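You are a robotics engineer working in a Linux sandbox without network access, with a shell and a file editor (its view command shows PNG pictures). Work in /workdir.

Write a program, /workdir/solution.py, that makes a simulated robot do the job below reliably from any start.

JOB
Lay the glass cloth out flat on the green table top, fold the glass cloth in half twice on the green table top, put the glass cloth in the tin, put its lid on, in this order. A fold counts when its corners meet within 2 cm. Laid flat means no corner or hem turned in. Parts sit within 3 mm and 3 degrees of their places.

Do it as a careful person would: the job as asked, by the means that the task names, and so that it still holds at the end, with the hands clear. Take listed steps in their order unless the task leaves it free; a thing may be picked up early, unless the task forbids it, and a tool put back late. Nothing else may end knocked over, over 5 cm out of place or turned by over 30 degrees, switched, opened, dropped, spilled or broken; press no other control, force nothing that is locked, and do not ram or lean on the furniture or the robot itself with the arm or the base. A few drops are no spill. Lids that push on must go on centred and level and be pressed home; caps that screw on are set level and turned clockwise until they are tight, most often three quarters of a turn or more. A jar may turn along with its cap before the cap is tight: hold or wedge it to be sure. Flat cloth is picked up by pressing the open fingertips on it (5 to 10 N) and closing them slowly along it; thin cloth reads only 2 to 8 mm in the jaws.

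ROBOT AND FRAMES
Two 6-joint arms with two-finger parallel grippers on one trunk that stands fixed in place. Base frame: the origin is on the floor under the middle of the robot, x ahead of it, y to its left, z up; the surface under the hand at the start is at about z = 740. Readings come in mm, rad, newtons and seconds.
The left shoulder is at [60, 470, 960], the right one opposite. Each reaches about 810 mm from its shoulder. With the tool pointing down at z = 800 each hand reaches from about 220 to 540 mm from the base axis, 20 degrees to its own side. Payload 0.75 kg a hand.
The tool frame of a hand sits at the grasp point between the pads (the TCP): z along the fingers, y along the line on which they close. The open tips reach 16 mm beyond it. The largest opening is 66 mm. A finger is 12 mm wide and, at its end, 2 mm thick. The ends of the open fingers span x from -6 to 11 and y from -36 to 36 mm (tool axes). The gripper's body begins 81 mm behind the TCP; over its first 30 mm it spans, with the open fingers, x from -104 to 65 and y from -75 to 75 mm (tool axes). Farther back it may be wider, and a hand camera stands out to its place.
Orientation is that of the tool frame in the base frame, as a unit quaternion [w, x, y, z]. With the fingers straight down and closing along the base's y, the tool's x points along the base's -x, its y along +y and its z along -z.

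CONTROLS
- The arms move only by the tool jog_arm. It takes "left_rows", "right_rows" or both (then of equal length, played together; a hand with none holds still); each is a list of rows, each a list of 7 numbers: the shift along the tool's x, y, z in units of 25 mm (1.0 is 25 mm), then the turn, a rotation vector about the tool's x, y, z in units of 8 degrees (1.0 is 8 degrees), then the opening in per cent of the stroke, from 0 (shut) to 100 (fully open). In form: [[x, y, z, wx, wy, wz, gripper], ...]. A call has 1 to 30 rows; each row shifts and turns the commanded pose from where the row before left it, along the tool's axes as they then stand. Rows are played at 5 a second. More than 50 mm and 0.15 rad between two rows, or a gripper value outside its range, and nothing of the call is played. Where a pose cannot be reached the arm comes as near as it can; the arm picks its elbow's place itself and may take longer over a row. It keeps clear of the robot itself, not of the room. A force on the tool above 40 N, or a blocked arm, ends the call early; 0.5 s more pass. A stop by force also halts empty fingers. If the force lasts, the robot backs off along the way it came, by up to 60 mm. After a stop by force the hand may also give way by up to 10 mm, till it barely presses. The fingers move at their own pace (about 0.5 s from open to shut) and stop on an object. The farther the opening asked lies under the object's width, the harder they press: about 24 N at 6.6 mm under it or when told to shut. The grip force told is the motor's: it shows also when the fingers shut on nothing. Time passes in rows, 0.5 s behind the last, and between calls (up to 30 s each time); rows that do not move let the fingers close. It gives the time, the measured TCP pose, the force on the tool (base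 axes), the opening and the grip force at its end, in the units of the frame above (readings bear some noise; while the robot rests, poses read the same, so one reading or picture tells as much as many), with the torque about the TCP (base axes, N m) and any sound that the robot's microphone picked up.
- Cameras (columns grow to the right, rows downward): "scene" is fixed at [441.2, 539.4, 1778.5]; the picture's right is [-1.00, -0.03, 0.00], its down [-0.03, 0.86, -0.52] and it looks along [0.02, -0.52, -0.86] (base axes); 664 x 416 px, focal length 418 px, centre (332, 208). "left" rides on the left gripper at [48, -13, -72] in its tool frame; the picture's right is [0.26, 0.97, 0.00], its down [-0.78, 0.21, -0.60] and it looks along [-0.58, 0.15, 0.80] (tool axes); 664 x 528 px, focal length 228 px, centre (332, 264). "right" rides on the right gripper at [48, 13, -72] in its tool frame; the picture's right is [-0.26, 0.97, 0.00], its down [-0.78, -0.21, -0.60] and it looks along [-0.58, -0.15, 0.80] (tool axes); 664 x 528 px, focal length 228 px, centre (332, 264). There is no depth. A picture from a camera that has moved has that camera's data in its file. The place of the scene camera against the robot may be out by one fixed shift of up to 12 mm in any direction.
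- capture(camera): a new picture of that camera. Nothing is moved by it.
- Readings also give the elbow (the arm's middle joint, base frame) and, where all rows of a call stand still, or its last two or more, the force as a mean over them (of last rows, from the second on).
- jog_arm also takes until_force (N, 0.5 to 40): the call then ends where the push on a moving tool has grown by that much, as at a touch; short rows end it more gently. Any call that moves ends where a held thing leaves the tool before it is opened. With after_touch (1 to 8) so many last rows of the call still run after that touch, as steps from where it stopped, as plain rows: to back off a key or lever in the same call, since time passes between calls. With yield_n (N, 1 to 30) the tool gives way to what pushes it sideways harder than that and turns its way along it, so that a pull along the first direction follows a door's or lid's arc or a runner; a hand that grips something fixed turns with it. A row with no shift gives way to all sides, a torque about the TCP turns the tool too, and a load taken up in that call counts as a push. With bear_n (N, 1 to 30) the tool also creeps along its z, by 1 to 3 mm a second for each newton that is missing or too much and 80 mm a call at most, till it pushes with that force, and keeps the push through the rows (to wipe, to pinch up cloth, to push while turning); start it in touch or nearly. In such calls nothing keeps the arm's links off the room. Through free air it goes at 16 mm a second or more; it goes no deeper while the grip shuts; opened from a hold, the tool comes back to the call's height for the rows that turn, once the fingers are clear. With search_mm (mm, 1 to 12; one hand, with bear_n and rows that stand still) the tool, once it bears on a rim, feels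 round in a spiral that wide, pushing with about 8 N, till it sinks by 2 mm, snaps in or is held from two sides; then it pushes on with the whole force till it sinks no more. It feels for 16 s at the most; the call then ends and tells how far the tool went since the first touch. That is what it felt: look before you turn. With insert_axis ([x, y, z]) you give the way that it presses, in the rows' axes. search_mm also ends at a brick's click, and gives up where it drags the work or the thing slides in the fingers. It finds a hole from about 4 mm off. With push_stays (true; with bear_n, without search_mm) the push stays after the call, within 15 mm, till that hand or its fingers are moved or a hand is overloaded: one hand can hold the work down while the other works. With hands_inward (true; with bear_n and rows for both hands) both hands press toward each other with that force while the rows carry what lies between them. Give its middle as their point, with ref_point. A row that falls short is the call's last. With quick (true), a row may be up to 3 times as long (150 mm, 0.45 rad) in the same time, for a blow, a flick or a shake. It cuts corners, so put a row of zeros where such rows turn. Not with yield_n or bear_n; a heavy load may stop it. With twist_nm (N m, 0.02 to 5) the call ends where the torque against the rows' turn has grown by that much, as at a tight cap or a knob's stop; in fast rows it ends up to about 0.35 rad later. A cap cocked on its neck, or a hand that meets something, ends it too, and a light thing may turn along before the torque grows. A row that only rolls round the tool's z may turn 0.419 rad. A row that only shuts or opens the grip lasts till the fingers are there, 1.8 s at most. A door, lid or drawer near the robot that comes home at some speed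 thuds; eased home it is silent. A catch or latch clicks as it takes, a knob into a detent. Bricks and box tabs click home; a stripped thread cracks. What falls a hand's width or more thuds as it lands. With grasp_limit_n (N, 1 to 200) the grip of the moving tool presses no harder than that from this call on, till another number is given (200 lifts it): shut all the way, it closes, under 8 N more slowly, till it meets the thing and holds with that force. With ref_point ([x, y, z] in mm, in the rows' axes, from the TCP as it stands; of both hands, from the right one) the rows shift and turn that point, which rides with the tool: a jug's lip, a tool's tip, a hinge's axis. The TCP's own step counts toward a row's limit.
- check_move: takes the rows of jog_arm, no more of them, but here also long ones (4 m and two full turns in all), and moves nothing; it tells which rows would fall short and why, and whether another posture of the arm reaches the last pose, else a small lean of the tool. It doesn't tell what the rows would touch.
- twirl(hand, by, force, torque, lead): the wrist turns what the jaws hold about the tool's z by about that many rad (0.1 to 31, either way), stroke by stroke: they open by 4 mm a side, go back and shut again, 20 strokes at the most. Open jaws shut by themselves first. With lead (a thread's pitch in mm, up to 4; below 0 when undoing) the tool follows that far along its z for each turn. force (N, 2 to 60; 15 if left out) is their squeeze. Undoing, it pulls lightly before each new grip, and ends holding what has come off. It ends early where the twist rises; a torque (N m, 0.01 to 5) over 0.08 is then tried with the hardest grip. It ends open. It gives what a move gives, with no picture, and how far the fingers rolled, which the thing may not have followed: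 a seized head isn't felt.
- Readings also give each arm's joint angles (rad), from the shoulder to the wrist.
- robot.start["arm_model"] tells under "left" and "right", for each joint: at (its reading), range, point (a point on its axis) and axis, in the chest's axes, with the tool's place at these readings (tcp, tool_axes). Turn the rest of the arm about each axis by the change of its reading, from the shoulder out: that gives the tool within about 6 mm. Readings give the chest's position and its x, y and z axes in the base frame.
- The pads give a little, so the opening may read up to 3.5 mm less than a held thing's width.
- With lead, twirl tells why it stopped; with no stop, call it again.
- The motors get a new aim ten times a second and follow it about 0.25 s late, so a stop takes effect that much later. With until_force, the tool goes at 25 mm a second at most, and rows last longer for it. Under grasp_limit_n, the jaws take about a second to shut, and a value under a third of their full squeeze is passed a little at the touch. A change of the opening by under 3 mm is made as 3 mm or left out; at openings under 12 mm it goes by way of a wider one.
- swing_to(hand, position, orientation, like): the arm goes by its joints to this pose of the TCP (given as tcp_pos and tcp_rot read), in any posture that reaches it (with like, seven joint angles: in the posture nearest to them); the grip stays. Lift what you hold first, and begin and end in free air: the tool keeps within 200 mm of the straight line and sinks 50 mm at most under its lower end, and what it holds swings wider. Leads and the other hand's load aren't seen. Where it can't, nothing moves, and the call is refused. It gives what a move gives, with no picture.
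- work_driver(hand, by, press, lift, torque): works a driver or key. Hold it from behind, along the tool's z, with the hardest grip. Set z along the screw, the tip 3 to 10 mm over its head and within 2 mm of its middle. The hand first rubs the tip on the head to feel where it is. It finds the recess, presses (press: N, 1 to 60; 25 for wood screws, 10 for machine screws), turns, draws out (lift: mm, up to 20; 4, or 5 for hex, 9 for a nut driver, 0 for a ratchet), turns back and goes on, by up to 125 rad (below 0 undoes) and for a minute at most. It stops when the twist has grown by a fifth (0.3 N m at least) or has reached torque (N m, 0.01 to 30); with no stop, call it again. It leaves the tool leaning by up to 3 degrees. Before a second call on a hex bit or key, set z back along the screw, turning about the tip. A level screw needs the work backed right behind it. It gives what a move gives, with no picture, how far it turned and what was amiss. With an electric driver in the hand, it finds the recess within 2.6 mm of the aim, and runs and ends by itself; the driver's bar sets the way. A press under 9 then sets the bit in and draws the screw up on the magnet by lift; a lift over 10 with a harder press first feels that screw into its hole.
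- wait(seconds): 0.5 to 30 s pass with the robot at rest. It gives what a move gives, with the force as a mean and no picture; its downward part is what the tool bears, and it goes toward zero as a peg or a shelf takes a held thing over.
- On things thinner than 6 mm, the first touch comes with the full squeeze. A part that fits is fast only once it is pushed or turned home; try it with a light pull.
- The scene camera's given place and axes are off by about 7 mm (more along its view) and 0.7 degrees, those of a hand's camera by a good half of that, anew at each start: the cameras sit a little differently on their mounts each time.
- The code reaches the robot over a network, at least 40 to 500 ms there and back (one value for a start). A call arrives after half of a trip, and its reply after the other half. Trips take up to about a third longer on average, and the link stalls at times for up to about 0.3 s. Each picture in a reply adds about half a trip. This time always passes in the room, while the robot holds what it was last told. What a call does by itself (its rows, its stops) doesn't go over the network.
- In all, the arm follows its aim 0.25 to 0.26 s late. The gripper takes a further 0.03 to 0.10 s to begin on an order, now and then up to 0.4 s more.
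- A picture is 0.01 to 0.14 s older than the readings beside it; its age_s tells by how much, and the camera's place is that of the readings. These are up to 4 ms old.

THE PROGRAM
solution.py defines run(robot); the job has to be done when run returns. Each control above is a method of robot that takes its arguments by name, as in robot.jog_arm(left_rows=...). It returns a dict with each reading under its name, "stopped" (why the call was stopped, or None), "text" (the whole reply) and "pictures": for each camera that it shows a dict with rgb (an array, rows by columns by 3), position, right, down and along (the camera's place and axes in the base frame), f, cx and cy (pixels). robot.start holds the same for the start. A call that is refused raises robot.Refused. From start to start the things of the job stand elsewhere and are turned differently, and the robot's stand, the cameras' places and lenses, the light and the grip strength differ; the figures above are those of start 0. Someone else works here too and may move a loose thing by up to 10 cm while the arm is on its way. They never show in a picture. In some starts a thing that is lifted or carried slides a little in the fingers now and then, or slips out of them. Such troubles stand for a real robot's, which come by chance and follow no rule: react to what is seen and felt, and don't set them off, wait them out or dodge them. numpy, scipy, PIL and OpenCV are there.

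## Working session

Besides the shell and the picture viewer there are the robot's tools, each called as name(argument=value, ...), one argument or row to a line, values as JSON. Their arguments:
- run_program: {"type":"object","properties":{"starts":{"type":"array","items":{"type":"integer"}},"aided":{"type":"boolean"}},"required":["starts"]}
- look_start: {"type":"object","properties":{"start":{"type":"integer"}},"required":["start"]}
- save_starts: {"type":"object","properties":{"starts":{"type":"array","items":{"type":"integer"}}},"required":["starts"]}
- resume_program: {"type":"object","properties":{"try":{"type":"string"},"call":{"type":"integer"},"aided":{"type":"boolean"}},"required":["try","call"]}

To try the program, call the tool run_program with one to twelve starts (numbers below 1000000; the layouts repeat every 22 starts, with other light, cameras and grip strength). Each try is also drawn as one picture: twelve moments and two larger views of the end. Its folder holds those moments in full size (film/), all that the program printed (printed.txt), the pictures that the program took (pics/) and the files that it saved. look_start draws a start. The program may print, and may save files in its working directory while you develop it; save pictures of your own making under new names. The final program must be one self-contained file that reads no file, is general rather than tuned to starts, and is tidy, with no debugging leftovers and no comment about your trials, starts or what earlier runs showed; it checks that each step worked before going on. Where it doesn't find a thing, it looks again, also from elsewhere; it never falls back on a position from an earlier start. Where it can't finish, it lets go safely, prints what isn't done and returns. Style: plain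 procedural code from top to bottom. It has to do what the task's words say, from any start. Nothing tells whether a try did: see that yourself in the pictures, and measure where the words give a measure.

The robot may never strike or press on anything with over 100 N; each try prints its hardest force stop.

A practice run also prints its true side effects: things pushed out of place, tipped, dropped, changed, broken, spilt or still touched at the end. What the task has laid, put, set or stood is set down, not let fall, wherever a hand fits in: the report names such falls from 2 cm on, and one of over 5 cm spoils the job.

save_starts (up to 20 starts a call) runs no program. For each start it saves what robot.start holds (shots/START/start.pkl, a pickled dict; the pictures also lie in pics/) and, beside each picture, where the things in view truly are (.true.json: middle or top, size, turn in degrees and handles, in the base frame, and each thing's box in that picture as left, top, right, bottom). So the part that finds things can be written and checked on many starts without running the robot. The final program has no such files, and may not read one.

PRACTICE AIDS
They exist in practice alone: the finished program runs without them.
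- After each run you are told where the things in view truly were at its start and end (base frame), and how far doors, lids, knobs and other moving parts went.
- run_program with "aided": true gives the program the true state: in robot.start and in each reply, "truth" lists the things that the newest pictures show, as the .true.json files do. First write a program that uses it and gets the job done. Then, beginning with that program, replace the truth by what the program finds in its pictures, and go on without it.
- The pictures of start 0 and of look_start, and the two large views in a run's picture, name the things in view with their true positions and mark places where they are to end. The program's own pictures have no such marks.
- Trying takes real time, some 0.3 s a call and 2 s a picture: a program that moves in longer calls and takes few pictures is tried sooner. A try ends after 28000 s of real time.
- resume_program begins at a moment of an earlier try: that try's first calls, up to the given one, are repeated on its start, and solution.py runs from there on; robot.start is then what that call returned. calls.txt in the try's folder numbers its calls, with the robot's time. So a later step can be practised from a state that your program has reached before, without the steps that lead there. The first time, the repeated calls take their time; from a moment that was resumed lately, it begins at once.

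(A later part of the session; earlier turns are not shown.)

run_program(
  starts=[27,29,30,33,34,35,36,37,38,39,40,41],
  aided=true,
)

```text
start 27: the program ran to its end; ended at 562 s after 356 calls; force stops 1, the hardest at 40 N; side effects: none; picture: runs/050_start27/film.png
truly, at the start (base frame, mm): glass cloth middle [574.0, 64.0, 758.0], its own corners [[491.0, 125.0, 741.0], [473.0, -10.0, 741.0], [636.0, 42.0, 741.0], [656.0, 188.0, 741.0]], 27% lying open; green table top top [570.0, 65.0, 740.0], turned 90.0 degrees; tin top [410.0, -280.0, 744.0], turned -90.0 degrees; tin lid middle [559.0, 360.0, 757.0], turned 133.0 degrees; tin middle [410.0, -280.0, 765.0], turned -90.0 degrees
truly, at the end (base frame, mm): glass cloth middle [450.0, 7.0, 742.0], its own corners [[282.0, -57.0, 762.0], [622.0, -85.0, 746.0], [615.0, -84.0, 743.0], [284.0, -58.0, 752.0]], 50% lying open; green table top top [570.0, 65.0, 740.0], turned 90.0 degrees; tin top [409.0, -282.0, 744.0], turned -90.0 degrees; tin lid middle [586.0, 439.0, 757.0], turned 180.0 degrees; tin middle [409.0, -282.0, 765.0], turned -90.0 degrees
Not done: folding it twice, putting it in the tin, putting the lid on (debug time limit).

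start 29: the program ran to its end; ended at 569 s after 378 calls; force stops 0; side effects: none; picture: runs/050_start29/film.png
truly, at the start (base frame, mm): glass cloth middle [530.0, 42.0, 759.0], its own corners [[440.0, 112.0, 741.0], [407.0, -23.0, 741.0], [622.0, 29.0, 759.0], [642.0, 150.0, 741.0]], 26% lying open; green table top top [570.0, 65.0, 740.0], turned 90.0 degrees; tin top [410.0, -280.0, 744.0], turned -90.0 degrees; tin lid middle [597.0, 414.0, 757.0], turned -2.0 degrees; tin middle [410.0, -280.0, 765.0], turned -90.0 degrees
truly, at the end (base frame, mm): glass cloth middle [363.0, -12.0, 751.0], its own corners [[396.0, 108.0, 741.0], [489.0, -56.0, 741.0], [507.0, -18.0, 741.0], [355.0, 131.0, 745.0]], 28% lying open; green table top top [570.0, 65.0, 740.0], turned 90.0 degrees; tin top [410.0, -280.0, 744.0], turned -90.0 degrees; tin lid middle [597.0, 414.0, 757.0], turned -2.0 degrees; tin middle [410.0, -280.0, 765.0], turned -90.0 degrees
Not done: laying the cloth flat, folding it twice, putting it in the tin, putting the lid on (debug time limit).

start 30: the program ran to its end; ended at 572 s after 347 calls; force stops 0; side effects: none; picture: runs/050_start30/film.png
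truly, at the start (base frame, mm): glass cloth middle [520.0, 64.0, 762.0], its own corners [[435.0, 89.0, 741.0], [452.0, -42.0, 741.0], [561.0, 74.0, 803.0], [539.0, 202.0, 741.0]], 21% lying open; green table top top [570.0, 65.0, 740.0], turned 90.0 degrees; tin top [410.0, -280.0, 744.0], turned -90.0 degrees; tin lid middle [465.0, 334.0, 757.0], turned 6.0 degrees; tin middle [410.0, -280.0, 765.0], turned -90.0 degrees
truly, at the end (base frame, mm): glass cloth middle [368.0, 47.0, 742.0], its own corners [[290.0, 220.0, 752.0], [280.0, -130.0, 746.0], [282.0, -126.0, 743.0], [290.0, 225.0, 741.0]], 51% lying open; green table top top [570.0, 65.0, 740.0], turned 90.0 degrees; tin top [414.0, -292.0, 744.0], turned -87.0 degrees; tin lid middle [597.0, 446.0, 757.0], turned 1.0 degrees; tin middle [414.0, -292.0, 765.0], turned -87.0 degrees
Not done: folding it twice, putting it in the tin, putting the lid on (debug time limit).

start 33: the program ran to its end; ended at 592 s after 375 calls; force stops 0; side effects: none; picture: runs/050_start33/film.png
truly, at the start (base frame, mm): glass cloth middle [445.0, -68.0, 763.0], its own corners [[364.0, -6.0, 741.0], [349.0, -152.0, 741.0], [489.0, -34.0, 798.0], [520.0, 48.0, 741.0]], 20% lying open; green table top top [570.0, -35.0, 740.0], turned 90.0 degrees; tin top [410.0, -380.0, 744.0], turned -90.0 degrees; tin lid middle [400.0, 277.0, 757.0], turned 177.0 degrees; tin middle [410.0, -380.0, 765.0], turned -90.0 degrees
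truly, at the end (base frame, mm): glass cloth middle [450.0, -10.0, 742.0], its own corners [[266.0, 57.0, 743.0], [275.0, 53.0, 741.0], [619.0, 85.0, 743.0], [612.0, 90.0, 744.0]], 50% lying open; green table top top [570.0, -35.0, 740.0], turned 90.0 degrees; tin top [410.0, -380.0, 744.0], turned -90.0 degrees; tin lid middle [593.0, 338.0, 757.0], turned 180.0 degrees; tin middle [410.0, -380.0, 765.0], turned -90.0 degrees; tube sleeve middle [363.0, 529.0, 775.0], turned -90.0 degrees; tube sleeve middle [411.0, 529.0, 775.0], turned -90.0 degrees
Not done: folding it twice, putting it in the tin, putting the lid on (debug time limit).

start 34: the program ran to its end; ended at 550 s after 396 calls; force stops 0; side effects: none; picture: runs/050_start34/film.png
truly, at the start (base frame, mm): glass cloth middle [476.0, -39.0, 761.0], its own corners [[392.0, -18.0, 741.0], [412.0, -150.0, 741.0], [532.0, -14.0, 792.0], [443.0, 76.0, 741.0]], 23% lying open; green table top top [570.0, -35.0, 740.0], turned 90.0 degrees; tin top [410.0, -380.0, 744.0], turned -90.0 degrees; tin lid middle [475.0, 291.0, 757.0], turned 106.0 degrees; tin middle [410.0, -380.0, 765.0], turned -90.0 degrees
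truly, at the end (base frame, mm): glass cloth middle [426.0, -11.0, 741.0], its own corners [[589.0, 168.0, 741.0], [599.0, -170.0, 765.0], [261.0, -196.0, 749.0], [250.0, 147.0, 741.0]], 98% lying open; green table top top [570.0, -35.0, 740.0], turned 90.0 degrees; tin top [410.0, -380.0, 744.0], turned -90.0 degrees; tin lid middle [584.0, 343.0, 757.0], turned 89.0 degrees; tin middle [410.0, -380.0, 765.0], turned -90.0 degrees; tube sleeve middle [363.0, 529.0, 775.0], turned -90.0 degrees
Not done: laying the cloth flat, folding it twice, putting it in the tin, putting the lid on (debug time limit).

start 35: the program ran to its end; ended at 594 s after 351 calls; force stops 4, the hardest at 44 N; side effects: none; picture: runs/050_start35/film.png
truly, at the start (base frame, mm): glass cloth middle [418.0, -74.0, 767.0], its own corners [[351.0, -31.0, 741.0], [344.0, -169.0, 741.0], [473.0, -56.0, 813.0], [391.0, 36.0, 741.0]], 21% lying open; green table top top [570.0, -85.0, 740.0], turned 90.0 degrees; tin top [410.0, -430.0, 744.0], turned -90.0 degrees; tin lid middle [461.0, 222.0, 757.0], turned 17.0 degrees; tin middle [410.0, -430.0, 765.0], turned -90.0 degrees
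truly, at the end (base frame, mm): glass cloth middle [324.0, -67.0, 754.0], its own corners [[261.0, -69.0, 741.0], [285.0, -39.0, 742.0], [220.0, -25.0, 741.0], [265.0, -70.0, 741.0]], 16% lying open; green table top top [570.0, -85.0, 740.0], turned 90.0 degrees; tin top [410.0, -430.0, 744.0], turned -90.0 degrees; tin lid middle [586.0, 293.0, 757.0], turned 1.0 degrees; tube sleeve middle [363.0, 479.0, 775.0], turned -90.0 degrees; tin middle [410.0, -430.0, 765.0], turned -90.0 degrees; tube sleeve middle [411.0, 479.0, 775.0], turned -90.0 degrees; tube sleeve middle [363.0, 525.0, 775.0], turned -90.0 degrees; blue sample tube middle [459.0, 479.0, 785.0], turned -90.0 degrees; tube sleeve middle [411.0, 525.0, 775.0], turned -90.0 degrees
Not done: putting it in the tin, putting the lid on (debug time limit).

start 36: the program ran to its end; ended at 562 s after 369 calls; force stops 0; side effects: none; picture: runs/050_start36/film.png
truly, at the start (base frame, mm): glass cloth middle [545.0, -139.0, 765.0], its own corners [[468.0, -113.0, 741.0], [491.0, -253.0, 741.0], [553.0, -116.0, 804.0], [485.0, -38.0, 741.0]], 21% lying open; tin top [410.0, -480.0, 744.0], turned -90.0 degrees; tin lid middle [520.0, 188.0, 757.0], turned -22.0 degrees; tin middle [410.0, -480.0, 765.0], turned -90.0 degrees
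truly, at the end (base frame, mm): glass cloth middle [395.0, -197.0, 744.0], its own corners [[323.0, -105.0, 752.0], [319.0, -124.0, 749.0], [311.0, -104.0, 741.0], [315.0, -104.0, 750.0]], 26% lying open; green table top top [570.0, -135.0, 740.0], turned 90.0 degrees; tin top [410.0, -480.0, 744.0], turned -90.0 degrees; tin lid middle [590.0, 246.0, 757.0], turned 0.0 degrees; tube sleeve middle [363.0, 429.0, 775.0], turned -90.0 degrees; tube sleeve middle [411.0, 429.0, 775.0], turned -90.0 degrees; tube sleeve middle [363.0, 475.0, 775.0], turned -90.0 degrees; tube sleeve middle [411.0, 475.0, 775.0], turned -90.0 degrees; blue sample tube middle [459.0, 429.0, 785.0], turned -90.0 degrees; tin middle [410.0, -480.0, 765.0], turned -90.0 degrees; tube sleeve middle [363.0, 521.0, 775.0], turned -90.0 degrees; centrifuge tube rack middle [435.0, 475.0, 755.0], turned -90.0 degrees; red sample tube middle [459.0, 475.0, 785.0], turned -90.0 degrees; tube sleeve middle [411.0, 521.0, 775.0], turned -90.0 degrees
Not done: putting it in the tin, putting the lid on (debug time limit).

start 37: the program ran to its end; ended at 569 s after 382 calls; force stops 0; side effects: none; picture: runs/050_start37/film.png
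truly, at the start (base frame, mm): glass cloth middle [473.0, -95.0, 756.0], its own corners [[398.0, -57.0, 744.0], [346.0, -161.0, 741.0], [568.0, -127.0, 742.0], [539.0, 20.0, 742.0]], 32% lying open; green table top top [570.0, -35.0, 740.0], turned 90.0 degrees; tin top [410.0, -380.0, 744.0], turned -90.0 degrees; tin lid middle [415.0, 269.0, 757.0], turned 7.0 degrees; tin middle [410.0, -380.0, 765.0], turned -90.0 degrees
truly, at the end (base frame, mm): glass cloth middle [460.0, 51.0, 753.0], its own corners [[418.0, 101.0, 748.0], [444.0, -94.0, 743.0], [566.0, 145.0, 742.0], [499.0, 189.0, 741.0]], 34% lying open; green table top top [570.0, -35.0, 740.0], turned 90.0 degrees; tin top [410.0, -380.0, 744.0], turned -90.0 degrees; tin lid middle [589.0, 343.0, 757.0], turned -1.0 degrees; tin middle [410.0, -380.0, 765.0], turned -90.0 degrees; tube sleeve middle [363.0, 529.0, 775.0], turned -90.0 degrees
Not done: laying the cloth flat, folding it twice, putting it in the tin, putting the lid on (debug time limit).

start 38: the program ran to its end; ended at 631 s after 440 calls; force stops 0; side effects: none; picture: runs/050_start38/film.png
truly, at the start (base frame, mm): glass cloth middle [533.0, 161.0, 759.0], its own corners [[448.0, 174.0, 742.0], [485.0, 45.0, 741.0], [581.0, 172.0, 741.0], [506.0, 286.0, 741.0]], 25% lying open; green table top top [570.0, 165.0, 740.0], turned 90.0 degrees; tin top [410.0, -180.0, 744.0], turned -90.0 degrees; tin lid middle [415.0, 484.0, 757.0], turned 57.0 degrees; tin middle [410.0, -180.0, 765.0], turned -90.0 degrees
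truly, at the end (base frame, mm): glass cloth middle [358.0, 117.0, 745.0], its own corners [[440.0, 208.0, 741.0], [417.0, 209.0, 752.0], [439.0, 210.0, 749.0], [429.0, 209.0, 744.0]], 26% lying open; green table top top [570.0, 165.0, 740.0], turned 90.0 degrees; tin top [411.0, -183.0, 744.0], turned -89.0 degrees; tin lid middle [590.0, 539.0, 757.0], turned 91.0 degrees; tin middle [411.0, -183.0, 765.0], turned -89.0 degrees
Not done: folding it twice, putting it in the tin, putting the lid on (debug time limit).

start 39: the program ran to its end; ended at 565 s after 414 calls; force stops 0; side effects: none; picture: runs/050_start39/film.png
truly, at the start (base frame, mm): glass cloth middle [521.0, -28.0, 761.0], its own corners [[460.0, 42.0, 741.0], [420.0, -95.0, 741.0], [561.0, -25.0, 799.0], [525.0, 73.0, 741.0]], 22% lying open; green table top top [570.0, -35.0, 740.0], turned 90.0 degrees; tin top [410.0, -380.0, 744.0], turned -90.0 degrees; tin lid middle [539.0, 260.0, 757.0], turned -39.0 degrees; tin middle [410.0, -380.0, 765.0], turned -90.0 degrees
truly, at the end (base frame, mm): glass cloth middle [433.0, -7.0, 741.0], its own corners [[245.0, -168.0, 741.0], [267.0, 175.0, 745.0], [621.0, 158.0, 749.0], [599.0, -189.0, 753.0]], 100% lying open; green table top top [570.0, -35.0, 740.0], turned 90.0 degrees; tin top [410.0, -380.0, 744.0], turned -90.0 degrees; tin lid middle [589.0, 350.0, 757.0], turned 0.0 degrees; tin middle [410.0, -380.0, 765.0], turned -90.0 degrees; tube sleeve middle [363.0, 529.0, 775.0], turned -90.0 degrees; tube sleeve middle [411.0, 529.0, 775.0], turned -90.0 degrees
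Not done: laying the cloth flat, folding it twice, putting it in the tin, putting the lid on (debug time limit).

start 40: the program ran to its end; ended at 573 s after 387 calls; force stops 0; side effects: none; picture: runs/050_start40/film.png
truly, at the start (base frame, mm): glass cloth middle [486.0, -184.0, 763.0], its own corners [[440.0, -131.0, 741.0], [388.0, -242.0, 741.0], [537.0, -203.0, 795.0], [559.0, -79.0, 741.0]], 20% lying open; green table top top [570.0, -135.0, 740.0], turned 90.0 degrees; tin top [410.0, -480.0, 744.0], turned -90.0 degrees; tin lid middle [549.0, 180.0, 757.0], turned 21.0 degrees; tin middle [410.0, -480.0, 765.0], turned -90.0 degrees
truly, at the end (base frame, mm): glass cloth middle [446.0, -33.0, 744.0], its own corners [[612.0, 63.0, 749.0], [607.0, 59.0, 748.0], [268.0, 40.0, 750.0], [268.0, 25.0, 747.0]], 48% lying open; green table top top [570.0, -135.0, 740.0], turned 90.0 degrees; tin top [410.0, -480.0, 744.0], turned -90.0 degrees; tin lid middle [586.0, 240.0, 757.0], turned 1.0 degrees; tube sleeve middle [363.0, 429.0, 775.0], turned -90.0 degrees; tube sleeve middle [411.0, 429.0, 775.0], turned -90.0 degrees; tube sleeve middle [363.0, 475.0, 775.0], turned -90.0 degrees; tube sleeve middle [411.0, 475.0, 775.0], turned -90.0 degrees; blue sample tube middle [459.0, 429.0, 785.0], turned -90.0 degrees; tin middle [410.0, -480.0, 765.0], turned -90.0 degrees; tube sleeve middle [363.0, 521.0, 775.0], turned -90.0 degrees; centrifuge tube rack middle [435.0, 475.0, 755.0], turned -90.0 degrees; red sample tube middle [459.0, 475.0, 785.0], turned -90.0 degrees
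Not done: folding it twice, putting it in the tin, putting the lid on (debug time limit).

start 41: the program ran to its end; ended at 594 s after 320 calls; force stops 1, the hardest at 40 N; side effects: none; picture: runs/050_start41/film.png
truly, at the start (base frame, mm): glass cloth middle [464.0, -87.0, 763.0], its own corners [[401.0, -43.0, 741.0], [377.0, -178.0, 741.0], [539.0, -76.0, 754.0], [451.0, 33.0, 741.0]], 23% lying open; green table top top [570.0, -35.0, 740.0], turned 90.0 degrees; tin top [410.0, -380.0, 744.0], turned -90.0 degrees; tin lid middle [403.0, 229.0, 757.0], turned 179.0 degrees; tin middle [410.0, -380.0, 765.0], turned -90.0 degrees
truly, at the end (base frame, mm): glass cloth middle [344.0, 0.0, 745.0], its own corners [[449.0, 217.0, 747.0], [521.0, -127.0, 744.0], [261.0, -215.0, 750.0], [319.0, 31.0, 742.0]], 67% lying open; green table top top [570.0, -35.0, 740.0], turned 90.0 degrees; tin top [410.0, -380.0, 744.0], turned -90.0 degrees; tin lid middle [588.0, 342.0, 757.0], turned -180.0 degrees; tin middle [410.0, -380.0, 765.0], turned -90.0 degrees; tube sleeve middle [363.0, 529.0, 775.0], turned -90.0 degrees
Not done: laying the cloth flat, folding it twice, putting it in the tin, putting the lid on (debug time limit).
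```

```bash
cd /workdir; for s in 27 29 30 33 34 35 36 37 38 39 40 41; do echo "== $s"; grep -E "ROUND|JUDGE|OFFSET|SLIPPED|TURN|pull |EMPTY|bare\?|ENDS (done|back)|OUT " runs/050_start$s/log.txt | awk '{ if($2=="ROUND") printf "%s R%s/%s ", int($1),$3,$6; else if($2=="JUDGE") printf "J(%s,%s) ",substr($4,1,1),$5; else if($2=="OFFSET"||$2=="TINOFFSET") printf "OFF(%s %s %s) ",$3,$4,$5; else if($2=="ENDS") printf "%s ",$3; else if($2=="bare?") printf "bare(%s) ",$4; else printf "%s ",$2}'; echo; done; python3 dev/lay.py 050
```

```text
== 27
28 R0/0.26 pull 61 R0/0.40 110 R0/0.88 153 R0/0.96 196 R0/0.95 245 R0/0.91 289 R0/0.87 333 R0/1.05 372 R0/0.96 421 R0/0.93 EMPTY EMPTY 499 R0/1.05 539 R1/0.54 J(T,10.3) 558 R1/0.54 
== 29
14 R0/0.27 pull EMPTY 68 R0/0.52 TURN 85 R0/0.44 EMPTY 159 R0/0.86 207 R0/0.99 247 R0/1.05 284 R1/0.54 J(T,5.2) 306 R1/0.54 J(T,5.5) bare(0.00) done 372 R2/0.27 J(T,20.5) OFF(7.4 3.6 4.3) 391 R2/0.27 J(T,19.1) OFF(11.0 2.35 4.3) J(T,40.9) OFF([inf inf] ) OUT SLIPPED 468 R0/0.22 pull EMPTY 518 R0/0.28 pull EMPTY 565 R0/0.29 
== 30
31 R0/0.20 pull 72 R0/0.27 133 R0/0.97 177 R0/1.04 228 R1/0.53 J(T,17.7) 253 R1/0.51 J(T,17.7) back 310 R1/0.52 J(T,17.7) back 363 R1/0.52 J(T,17.7) back 412 R1/0.51 J(T,17.9) bare(0.62) back 471 R1/0.52 525 R0/1.03 567 R1/0.53 
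== 33
30 R0/0.21 pull EMPTY 76 R0/0.25 124 R0/1.02 170 R0/1.04 219 R0/1.05 264 R0/1.05 309 R0/1.04 350 R0/1.04 401 R0/1.00 440 R1/0.53 J(T,13.2) 462 R1/0.52 J(T,12.6) bare(0.39) back 531 R1/0.53 J(T,10.0) back 587 R1/0.53 
== 34
26 R0/0.24 pull 56 R0/0.28 EMPTY 122 R0/1.03 158 R1/0.54 J(T,7.3) 179 R1/0.54 J(T,6.4) back 232 R1/0.55 J(T,7.3) EMPTY back 295 R1/0.54 J(T,6.7) back 351 R1/0.55 J(T,6.7) EMPTY bare(0.88) back 416 R1/0.55 455 R0/1.05 500 R0/0.89 546 R0/1.05 
== 35
34 R0/0.21 pull 75 R0/0.27 pull 120 R0/0.40 EMPTY 196 R0/1.04 246 R1/0.54 J(T,13.7) 269 R1/0.51 J(T,13.7) bare(0.00) done 350 R2/0.28 J(T,14.1) OFF(4.9 -1.43 8.7) 373 R2/0.27 J(T,15.1) OFF(2.86 1.87 8.7) 411 R2/0.27 J(T,21.9) OFF(14.5 4.6 8.7) 449 R2/0.27 J(T,26.9) OFF(22.1 7.3 8.7) 490 R2/0.27 J(T,27.5) OFF(22.5 7.4 8.7) J(F,37.5) OFF((inf)  ) OUT SLIPPED 588 R0/0.16 
== 36
31 R0/0.23 pull 64 R0/0.26 116 R0/0.94 163 R0/1.05 210 R0/1.04 270 R1/0.53 J(T,13.3) 295 R1/0.52 J(T,13.3) EMPTY bare(0.20) back 390 R1/0.54 J(T,13.2) bare(0.00) done 459 R2/0.27 J(T,15.4) OFF(8.0 10.3 2.47) 484 R2/0.27 J(T,16.0) OFF(8.0 7.9 2.47) 522 R2/0.27 J(T,21.4) OFF(16.6 10.2 2.47) 557 R2/0.27 
== 37
28 R0/0.33 pull 62 R0/0.56 105 R0/0.93 147 R0/1.03 194 R0/1.04 238 R1/0.53 J(T,11.2) 260 R1/0.53 J(T,11.0) bare(0.88) back 322 R1/0.53 J(T,11.2) bare(0.00) done 410 R2/0.28 J(F,17.0) 460 R1/0.55 SLIPPED 501 R0/0.30 pull 532 R0/0.35 pull 564 R0/0.35 
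== 38
28 R0/0.26 pull EMPTY 80 R0/0.36 pull 113 R0/0.40 160 R0/0.83 TURN 180 R0/0.46 229 R0/1.04 272 R0/0.93 317 R0/1.04 362 R0/1.02 399 R1/0.53 J(T,8.3) 421 R1/0.52 J(T,10.3) back 482 R1/0.53 J(T,8.1) bare(0.70) back 531 R1/0.53 J(T,13.3) EMPTY EMPTY bare(0.00) done 628 R2/0.28 
== 39
27 R0/0.23 pull 59 R0/0.36 106 R0/0.94 144 R0/1.03 181 R1/0.53 J(T,7.5) 203 R1/0.50 J(T,7.6) bare(0.02) done 264 R2/0.26 J(T,14.6) OFF(12.1 9.7 5.5) 295 R2/0.27 J(T,17.0) OFF(10.4 6.0 5.5) 314 R2/0.27 J(T,17.2) OFF(5.0 0.52 5.5) 340 R2/0.26 J(T,18.6) OFF(8.0 1.44 5.5) 371 R2/0.26 J(T,28.4) OFF(17.0 0.91 5.5) 400 R2/0.26 J(T,30.5) OFF(19.3 -0.50 5.5) 433 R2/0.26 477 R1/0.75 519 R0/1.02 561 R0/1.05 
== 40
28 R0/0.19 pull 60 R0/0.21 pull 95 R0/0.22 148 R0/0.67 TURN 167 R0/0.60 TURN 184 R0/0.55 233 R0/1.03 279 R0/1.04 EMPTY EMPTY 355 R0/0.96 401 R0/1.05 EMPTY EMPTY 490 R1/0.52 J(T,8.7) 513 R1/0.47 J(T,8.8) bare(0.24) back 569 R1/0.50 
== 41
33 R0/0.23 95 R0/1.03 150 R0/1.04 194 R1/0.53 J(T,7.7) 220 R1/0.52 J(T,7.3) EMPTY bare(0.02) done 347 R2/0.29 J(F,24.8) EMPTY 434 R1/0.45 486 R0/0.33 534 R0/0.56 589 R0/0.71 
27 
29 
    done -14,0 -9,3 lp1 m20 | bef -14,-1 -9,2 lp1 m19 | take -25,-2 -9,2 lp1 m27 | TIN -39,6 -21,4 lp3 m40
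30 
33 
34 
35 
    done -8,8 -2,7 lp3 m14 | bef -9,9 -2,7 lp4 m15 | take -18,8 -3,7 lp4 m21 | take -22,12 -3,7 lp4 m26 | bef -22,12 -2,7 lp3 m26 | take -23,12 -3,6 lp4 m27 | take -24,11 -3,5 lp4 m28 | TIN -33,13 0,1 lp3 m37
36 
    done -6,-8 0,-10 lp9 m15 | bef -6,-9 0,-10 lp8 m16 | take -17,-9 -1,-10 lp9 m22 | bef -16,-9 -1,-10 lp8 m21 | take -20,-6 -1,-10 lp8 m22
37 
    done 0,7 12,10 lp2 m17
38 
    done -17,0 4,1 lp11 m25
39 
    done -4,-8 10,-5 lp2 m14 | JOG0 -4,-8 10,-5 lp2 m14 | JOG1 -4,-5 8,-8 lp2 m17 | bef -6,-5 7,-8 lp2 m17 | take -12,-5 5,-7 lp2 m18 | bef -12,-5 5,-8 lp2 m18 | take -23,1 4,-8 lp2 m29 | bef -22,0 4,-9 lp2 m28 | take -23,1 4,-8 lp2 m29 | bef -24,1 4,-8 lp2 m30 | take -25,1 4,-8 lp2 m31
40 
41 
    done 0,16 17,16 lp1 m24
```

```bash
cd /workdir; for s in 33 27 40; do echo == $s; grep -E "flat\?|lay |TRUE survey" runs/050_start$s/log.txt | awk '!s[$0]++' | sed 's/TRUE survey//' | cut -c1-170 | tail -26; done
```

```text
== 33
124.1 flat? ([351.5 338.6 349.9 362.7] [2.27 14.3 2.30 9.5] [4.3 5.9 2.94 1.29])
154.0 lay 172.8 610.0
170.2  open 1.00 top 761.0 ((270 184 743) (280 -160 761) (616 -178 741) (621 171 741))
170.2 flat? ([356.1 351.1 353.5 356.7] [1.93 20.0 3.1 3.4] [2.82 1.34 3.3 1.22])
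203.0 lay 700.0 268.0
219.1  open 0.98 top 751.0 ((243 138 749) (263 -203 748) (604 -203 741) (596 144 741))
219.1 flat? ([358.4 353.3 351.2 357.7] [4.0 27.3 0.61 5.0] [7.9 6.7 2.72 0.89])
248.8 lay 172.8 610.0
264.2  open 0.99 top 762.0 ((257 167 749) (293 -169 762) (634 -156 741) (608 188 741))
264.2 flat? ([352.3 354.8 355.2 358.3] [2.35 20.7 6.8 4.7] [2.42 1.01 3.7 1.78])
293.5 lay 172.8 610.0
309.6  open 0.98 top 762.0 ((265 175 749) (281 -164 762) (621 -171 741) (612 179 741))
309.6 flat? ([356.0 353.6 352.7 353.1] [3.7 22.7 3.8 2.57] [2.65 0.89 3.3 1.84])
334.7 lay 172.8 610.0
350.4  open 0.99 top 762.0 ((255 164 749) (296 -172 762) (634 -155 742) (604 190 741))
350.4 flat? ([353.4 353.3 352.4 358.6] [2.56 22.3 5.7 2.94] [2.62 1.26 3.2 1.78])
383.0 lay 700.0 268.0
401.3  open 0.95 top 758.0 ((236 -200 742) (571 -200 755) (581 142 742) (229 127 741))
401.3 flat? ([344.2 332.8 352.9 363.0] [4.5 7.8 12.5 10.6] [2.22 4.0 2.94 1.41])
440.4  open 0.51 top 760.0 ((296 -178 751) (299 -170 741) (294 174 743) (290 170 744))
440.4 flat? False
462.1  open 0.50 top 761.0 ((286 72 751) (293 69 741) (628 86 743) (623 90 744))
462.1 flat? False
531.7  open 0.50 top 750.0 ((268 67 742) (276 61 741) (622 87 743) (616 91 744))
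531.7 flat? False
587.5  open 0.50 top 752.0 ((266 57 743) (275 53 741) (619 85 743) (612 90 744))
== 27
153.7  open 0.90 top 756.0 ((250 205 741) (269 -121 748) (620 -100 741) (569 199 741))
153.7 flat? ([338.3 352.7 305.6 352.1] [0.64 2.35 -0.26 -3.0] [1.73 1.31 1.56 9.3])
181.6 lay 700.0 268.0
196.4  open 0.90 top 759.0 ((260 213 741) (251 -117 746) (606 -127 741) (568 158 745))
196.4 flat? ([341.2 355.0 300.4 353.7] [1.30 -0.25 2.09 2.88] [1.64 0.94 1.03 3.5])
225.2 lay 171.8 610.0
245.2  open 0.85 top 756.0 ((592 219 742) (604 -109 755) (332 -120 746) (352 212 754))
245.2 flat? ([363.2 307.4 355.4 304.6] [24.6 3.3 3.3 7.1] [2.14 1.22 1.43 1.63])
273.1 lay 700.0 268.0
289.3  open 0.81 top 760.0 ((545 -1 742) (225 -38 756) (239 214 744) (562 205 755))
289.3 flat? False
317.6 lay 700.0 268.0
333.2  open 0.98 top 755.0 ((582 -133 755) (237 -109 755) (251 214 741) (581 198 755))
333.2 flat? ([353.8 357.6 362.3 354.8] [17.5 9.3 6.7 21.9] [1.68 1.31 2.35 4.2])
357.7 lay 171.8 610.0
372.7  open 0.89 top 764.0 ((312 -118 741) (605 -111 752) (587 223 752) (325 225 741))
372.7 flat? ([362.5 328.1 356.0 317.2] [17.7 4.3 4.4 7.7] [2.24 1.13 1.92 1.28])
405.3 lay 700.0 268.0
421.9  open 0.87 top 776.0 ((262 245 761) (222 -27 743) (547 -100 776) (567 219 741))
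421.9 flat? ([303.6 355.5 342.7 338.2] [3.9 4.5 12.5 27.5] [2.19 2.94 2.25 6.1])
483.5 lay 171.8 610.0
499.0  open 0.99 top 756.0 ((263 209 756) (279 -139 743) (630 -108 744) (593 222 741))
499.0 flat? ([358.3 351.3 360.6 353.6] [9.8 1.31 7.3 13.1] [1.97 1.58 1.61 2.25])
539.8  open 0.50 top 761.0 ((293 212 761) (285 -138 746) (286 -132 744) (294 207 752))
539.8 flat? False
558.8  open 0.50 top 762.0 ((282 -57 762) (622 -85 746) (615 -84 743) (284 -58 752))
== 40
 95.7  open 0.23 top 792.0 ((435 153 742) (308 87 741) (442 -1 792) (554 54 741))
 95.7 flat? False
125.4 lay 680.0 268.0
146.7  open 0.66 top 770.0 ((509 67 745) (210 -28 714) (283 -293 744) (539 -79 749))
148.8  open 0.66 top 770.0 ((509 67 745) (210 -28 714) (283 -293 744) (539 -79 749))
148.8 flat? False
167.3  open 0.57 top 787.0 ((567 40 744) (291 60 742) (228 -208 747) (543 -105 748))
167.3 flat? False
184.6  open 0.53 top 790.0 ((593 15 744) (322 80 741) (237 -152 747) (535 -131 748))
184.6 flat? False
217.6 lay 700.0 268.0
233.7  open 0.97 top 754.0 ((593 107 744) (251 88 741) (240 -234 747) (589 -242 748))
233.7 flat? ([352.7 356.0 349.2 348.6] [13.0 6.8 8.1 1.02] [1.89 1.39 3.6 5.7])
264.4 lay 174.6 610.0
279.8  open 0.98 top 754.0 ((600 112 742) (250 60 742) (293 -277 746) (643 -231 741))
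279.8 flat? ([353.2 352.7 353.4 354.8] [8.5 6.8 7.5 2.29] [1.63 0.87 1.36 1.01])
355.0  open 0.91 top 767.0 ((575 127 742) (266 43 742) (351 -291 745) (666 -204 741))
355.0 flat? ([354.7 327.6 352.2 322.2] [4.4 7.9 8.3 4.1] [1.23 2.32 1.02 5.2])
386.1 lay 700.0 268.0
401.9  open 0.99 top 751.0 ((604 110 742) (256 116 741) (245 -232 747) (599 -236 741))
401.9 flat? ([355.2 356.9 350.8 353.4] [3.9 5.4 5.4 3.5] [0.93 1.13 1.40 1.64])
490.9  open 0.49 top 759.0 ((288 79 747) (289 71 748) (313 -271 752) (318 -272 745))
490.9 flat? False
513.9  open 0.47 top 764.0 ((613 65 749) (608 62 748) (288 42 752) (286 37 745))
513.9 flat? False
569.6  open 0.48 top 758.0 ((612 63 749) (607 59 748) (268 40 750) (268 25 747))
```

```bash
cd /workdir; for s in 35 39; do echo == $s; sed -n '/PAIRS PADBEFORE/,$p' runs/050_start$s/log.txt | grep -vE "TRUE|find|calib|STATE|stripes|folded|flat|\. l" | cut -c1-135 | head -34; done
```

```text
== 35
382.3 PAIRS PADBEFORE (5 8 8 9 14 15)
385.6   . r [393.6 -247.6 813.4] lag [-2.01 -0.66 -1.61] hd -0 tl -1 ro 7 F [0.40 -0.10 1.20] g 65.5 w1483
385.6 corner right [395.6 -249.6] ()
387.8   . r [392.3 -241.8 756.4] lag [-3.3 0.72 -2.55] hd 0 tl -0 ro 7 F [0.50 -0.40 2.50] g 45.5 w1487
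389.9   . r [392.2 -245.0 753.8] lag [-6.7 -1.71 -5.2] hd -0 tl -1 ro 6 F [-2.30 -0.30 1.50] g 45.5 w1489
389.9 landing right=[-3.4 -2.43 13.8]
391.8   . r [393.4 -244.0 743.0] lag [-2.83 1.09 2.48] hd 0 tl -0 ro 7 F [-3.3 -1.50 17.2] g 45.5 w1494
391.8 pressed right=([-5.6 -0.74 2.98] 14.9)
391.8 depth right 8.3
394.3 LOST stopped in row 5 (right hand): the force on the tool passed its limit at 44 N (the readings are from after the stop); the co
394.3   . r [394.3 -254.3 742.8] lag [0.00 0.00 0.00] hd -2 tl -2 ro 9 F [-3.3 -1.40 4.7] g 24.4 w1509
396.5   . r [395.9 -228.1 743.1] lag [-0.30 -4.0 1.25] hd -1 tl 0 ro 11 F [-5.5 -4.4 5.9] g 23.1 w1520
397.8   . r [396.5 -225.3 743.3] lag [0.33 -1.24 1.41] hd -0 tl 0 ro 11 F [-5.0 -2.30 2.20] g 13.4 w1526
399.5   . r [397.4 -223.7 743.4] lag [1.22 0.36 1.56] hd -0 tl 0 ro 12 F [-1.10 -1.40 0.80] g 2.00 w1535
399.5 closed right=([-1.49 19.5 3.4] 2.00)
401.4   . r [395.5 -225.1 746.1] lag [-3.5 -2.91 -7.9] hd -0 tl -0 ro 11 F [-0.50 -0.60 -2.40] g 2.00 w1542
401.4 lifted (2.00)
401.4 PAIRS PADTAKEN (5 8 9 16 19 22)
401.4 grips 2.00
403.6   . r [396.5 -224.5 746.8] lag [-2.49 -2.24 -3.6] hd -0 tl -0 ro 11 F [-1.60 -0.90 -0.20] g 2.00 w1554
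405.1   . r [396.9 -223.7 746.9] lag [-2.07 -1.49 -3.5] hd -0 tl -0 ro 11 F [-1.30 0.30 -0.30] g 42.0 w1559
406.7   . r [394.7 -224.1 824.5] lag [-4.2 -1.85 -8.5] hd -0 tl -0 ro 11 F [-0.30 -0.90 -3.1] g 42.0 w1562
410.4   . r [404.2 -345.5 1006.7] lag [-4.8 2.58 -7.7] hd 90 tl 15 ro 1 F [0.20 0.70 -2.20] g 66.0 w1566
411.6 ROUND 2 3 area 0.27
411.6 PAIRS NOW (5 8 9 16 19 22)
411.6 JUDGE 2 True 21.9
411.6 OFFSET 14.5 4.6 8.7
417.4   . r [417.1 -431.2 1073.5] lag [-2.63 1.44 -7.1] hd 7 tl -1 ro -0 F [-4.3 -0.10 -3.5] g 66.0 w1579
420.8 PAIRS PADBEFORE (5 8 9 16 19 22)
424.3   . r [373.7 -237.2 814.0] lag [0.24 -3.2 -0.98] hd -1 tl -0 ro 6 F [0.50 -0.20 1.70] g 66.0 w1590
424.3 corner right [373.4 -236.7] ()
426.6   . r [370.6 -230.4 756.1] lag [-2.88 -0.15 -2.88] hd -1 tl -0 ro 7 F [0.00 0.80 2.10] g 46.0 w1594
428.6   . r [370.2 -232.8 754.2] lag [-6.1 -2.70 -4.8] hd -1 tl -1 ro 6 F [-2.50 -1.40 1.60] g 46.0 w1597
428.6 landing right=[-3.2 -2.54 14.2]
== 39
320.8 PAIRS PADBEFORE (3 9 9 15 16 17)
323.4   . r [396.0 -195.0 814.6] lag [2.22 -2.98 -0.40] hd 2 tl -0 ro 7 F [0.20 -0.10 0.70] g 65.9 w1254
323.4 corner right [393.8 -194.7] ()
325.0   . r [391.0 -182.6 758.1] lag [-2.32 0.10 -0.94] hd 2 tl -1 ro 7 F [-0.90 0.40 1.60] g 46.0 w1257
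326.8   . r [394.3 -184.5 758.1] lag [-1.38 -1.69 -0.90] hd 3 tl -0 ro 7 F [0.50 0.10 1.00] g 46.0 w1260
326.8 landing right=[0.94 -1.79 18.1]
328.4   . r [393.7 -186.2 742.5] lag [0.90 -1.00 2.82] hd 2 tl -0 ro 7 F [-1.70 -0.90 16.2] g 46.2 w1264
328.4 pressed right=([-1.97 -3.5 2.54] 11.0)
328.4 depth right 8.0
330.2   . r [396.0 -190.0 742.4] lag [4.1 -25.8 1.13] hd 1 tl -2 ro 10 F [-11.0 -19.7 24.7] g 26.6 w1274
331.2   . r [396.4 -185.0 741.6] lag [4.5 -20.7 0.27] hd 0 tl -1 ro 10 F [-7.1 -13.6 18.2] g 15.4 w1280
332.4   . r [397.4 -169.5 744.8] lag [5.5 -5.3 3.5] hd 1 tl 0 ro 12 F [-1.20 -4.6 13.1] g 6.3 w1288
332.4 closed right=([1.75 13.3 4.8] 6.3)
334.0   . r [393.0 -168.4 748.4] lag [-1.80 -6.6 -5.6] hd 2 tl -1 ro 11 F [-0.60 -2.20 3.0] g 2.70 w1298
334.0 lifted (2.70)
334.0 PAIRS PADTAKEN (3 13 14 14 16 18)
334.0 grips 2.70
335.1   . r [393.3 -168.1 748.5] lag [-1.48 -6.3 -1.90] hd 2 tl -1 ro 11 F [-1.70 -3.2 3.5] g 2.70 w1305
336.3   . r [392.9 -167.3 746.5] lag [-1.88 -5.5 -3.9] hd 2 tl -1 ro 11 F [-0.40 -2.00 2.60] g 41.6 w1308
337.7   . r [389.4 -169.6 816.1] lag [-5.4 -7.8 -16.9] hd 2 tl -2 ro 10 F [0.30 0.10 -3.7] g 41.6 w1310
340.9   . r [410.0 -289.1 1001.1] lag [-3.7 -1.26 -13.2] hd 90 tl 14 ro 2 F [-0.80 0.70 -2.90] g 65.7 w1313
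340.9 ROUND 2 3 area 0.26
340.9 PAIRS NOW (3 13 14 14 16 19)
340.9 JUDGE 2 True 18.6
340.9 OFFSET 8.0 1.44 5.5
344.6   . r [422.5 -370.7 1073.7] lag [-2.95 -0.11 -6.9] hd 16 tl -1 ro 0 F [-5.3 -1.40 -3.3] g 65.7 w1321
347.4 PAIRS PADBEFORE (3 13 14 14 16 19)
350.1   . r [369.2 -188.9 811.4] lag [4.2 -5.8 -3.6] hd 1 tl 0 ro 7 F [0.80 0.20 1.50] g 65.7 w1329
350.1 corner right [365.1 -185.9] ()
351.8   . r [362.2 -176.7 756.4] lag [-2.60 -2.46 -2.57] hd 1 tl -1 ro 7 F [-2.60 -0.30 1.00] g 45.8 w1333
353.6   . r [360.2 -174.5 754.8] lag [-7.2 -2.80 -4.2] hd 1 tl -1 ro 6 F [-2.80 -1.70 0.60] g 45.8 w1334
353.6 landing right=[-4.6 -0.33 14.8]
355.2   . r [362.9 -173.2 742.4] lag [-1.96 1.01 2.40] hd 1 tl -0 ro 7 F [-1.10 -0.60 13.9] g 46.0 w1338
355.2 pressed right=([-4.5 -1.48 2.44] 9.8)
```

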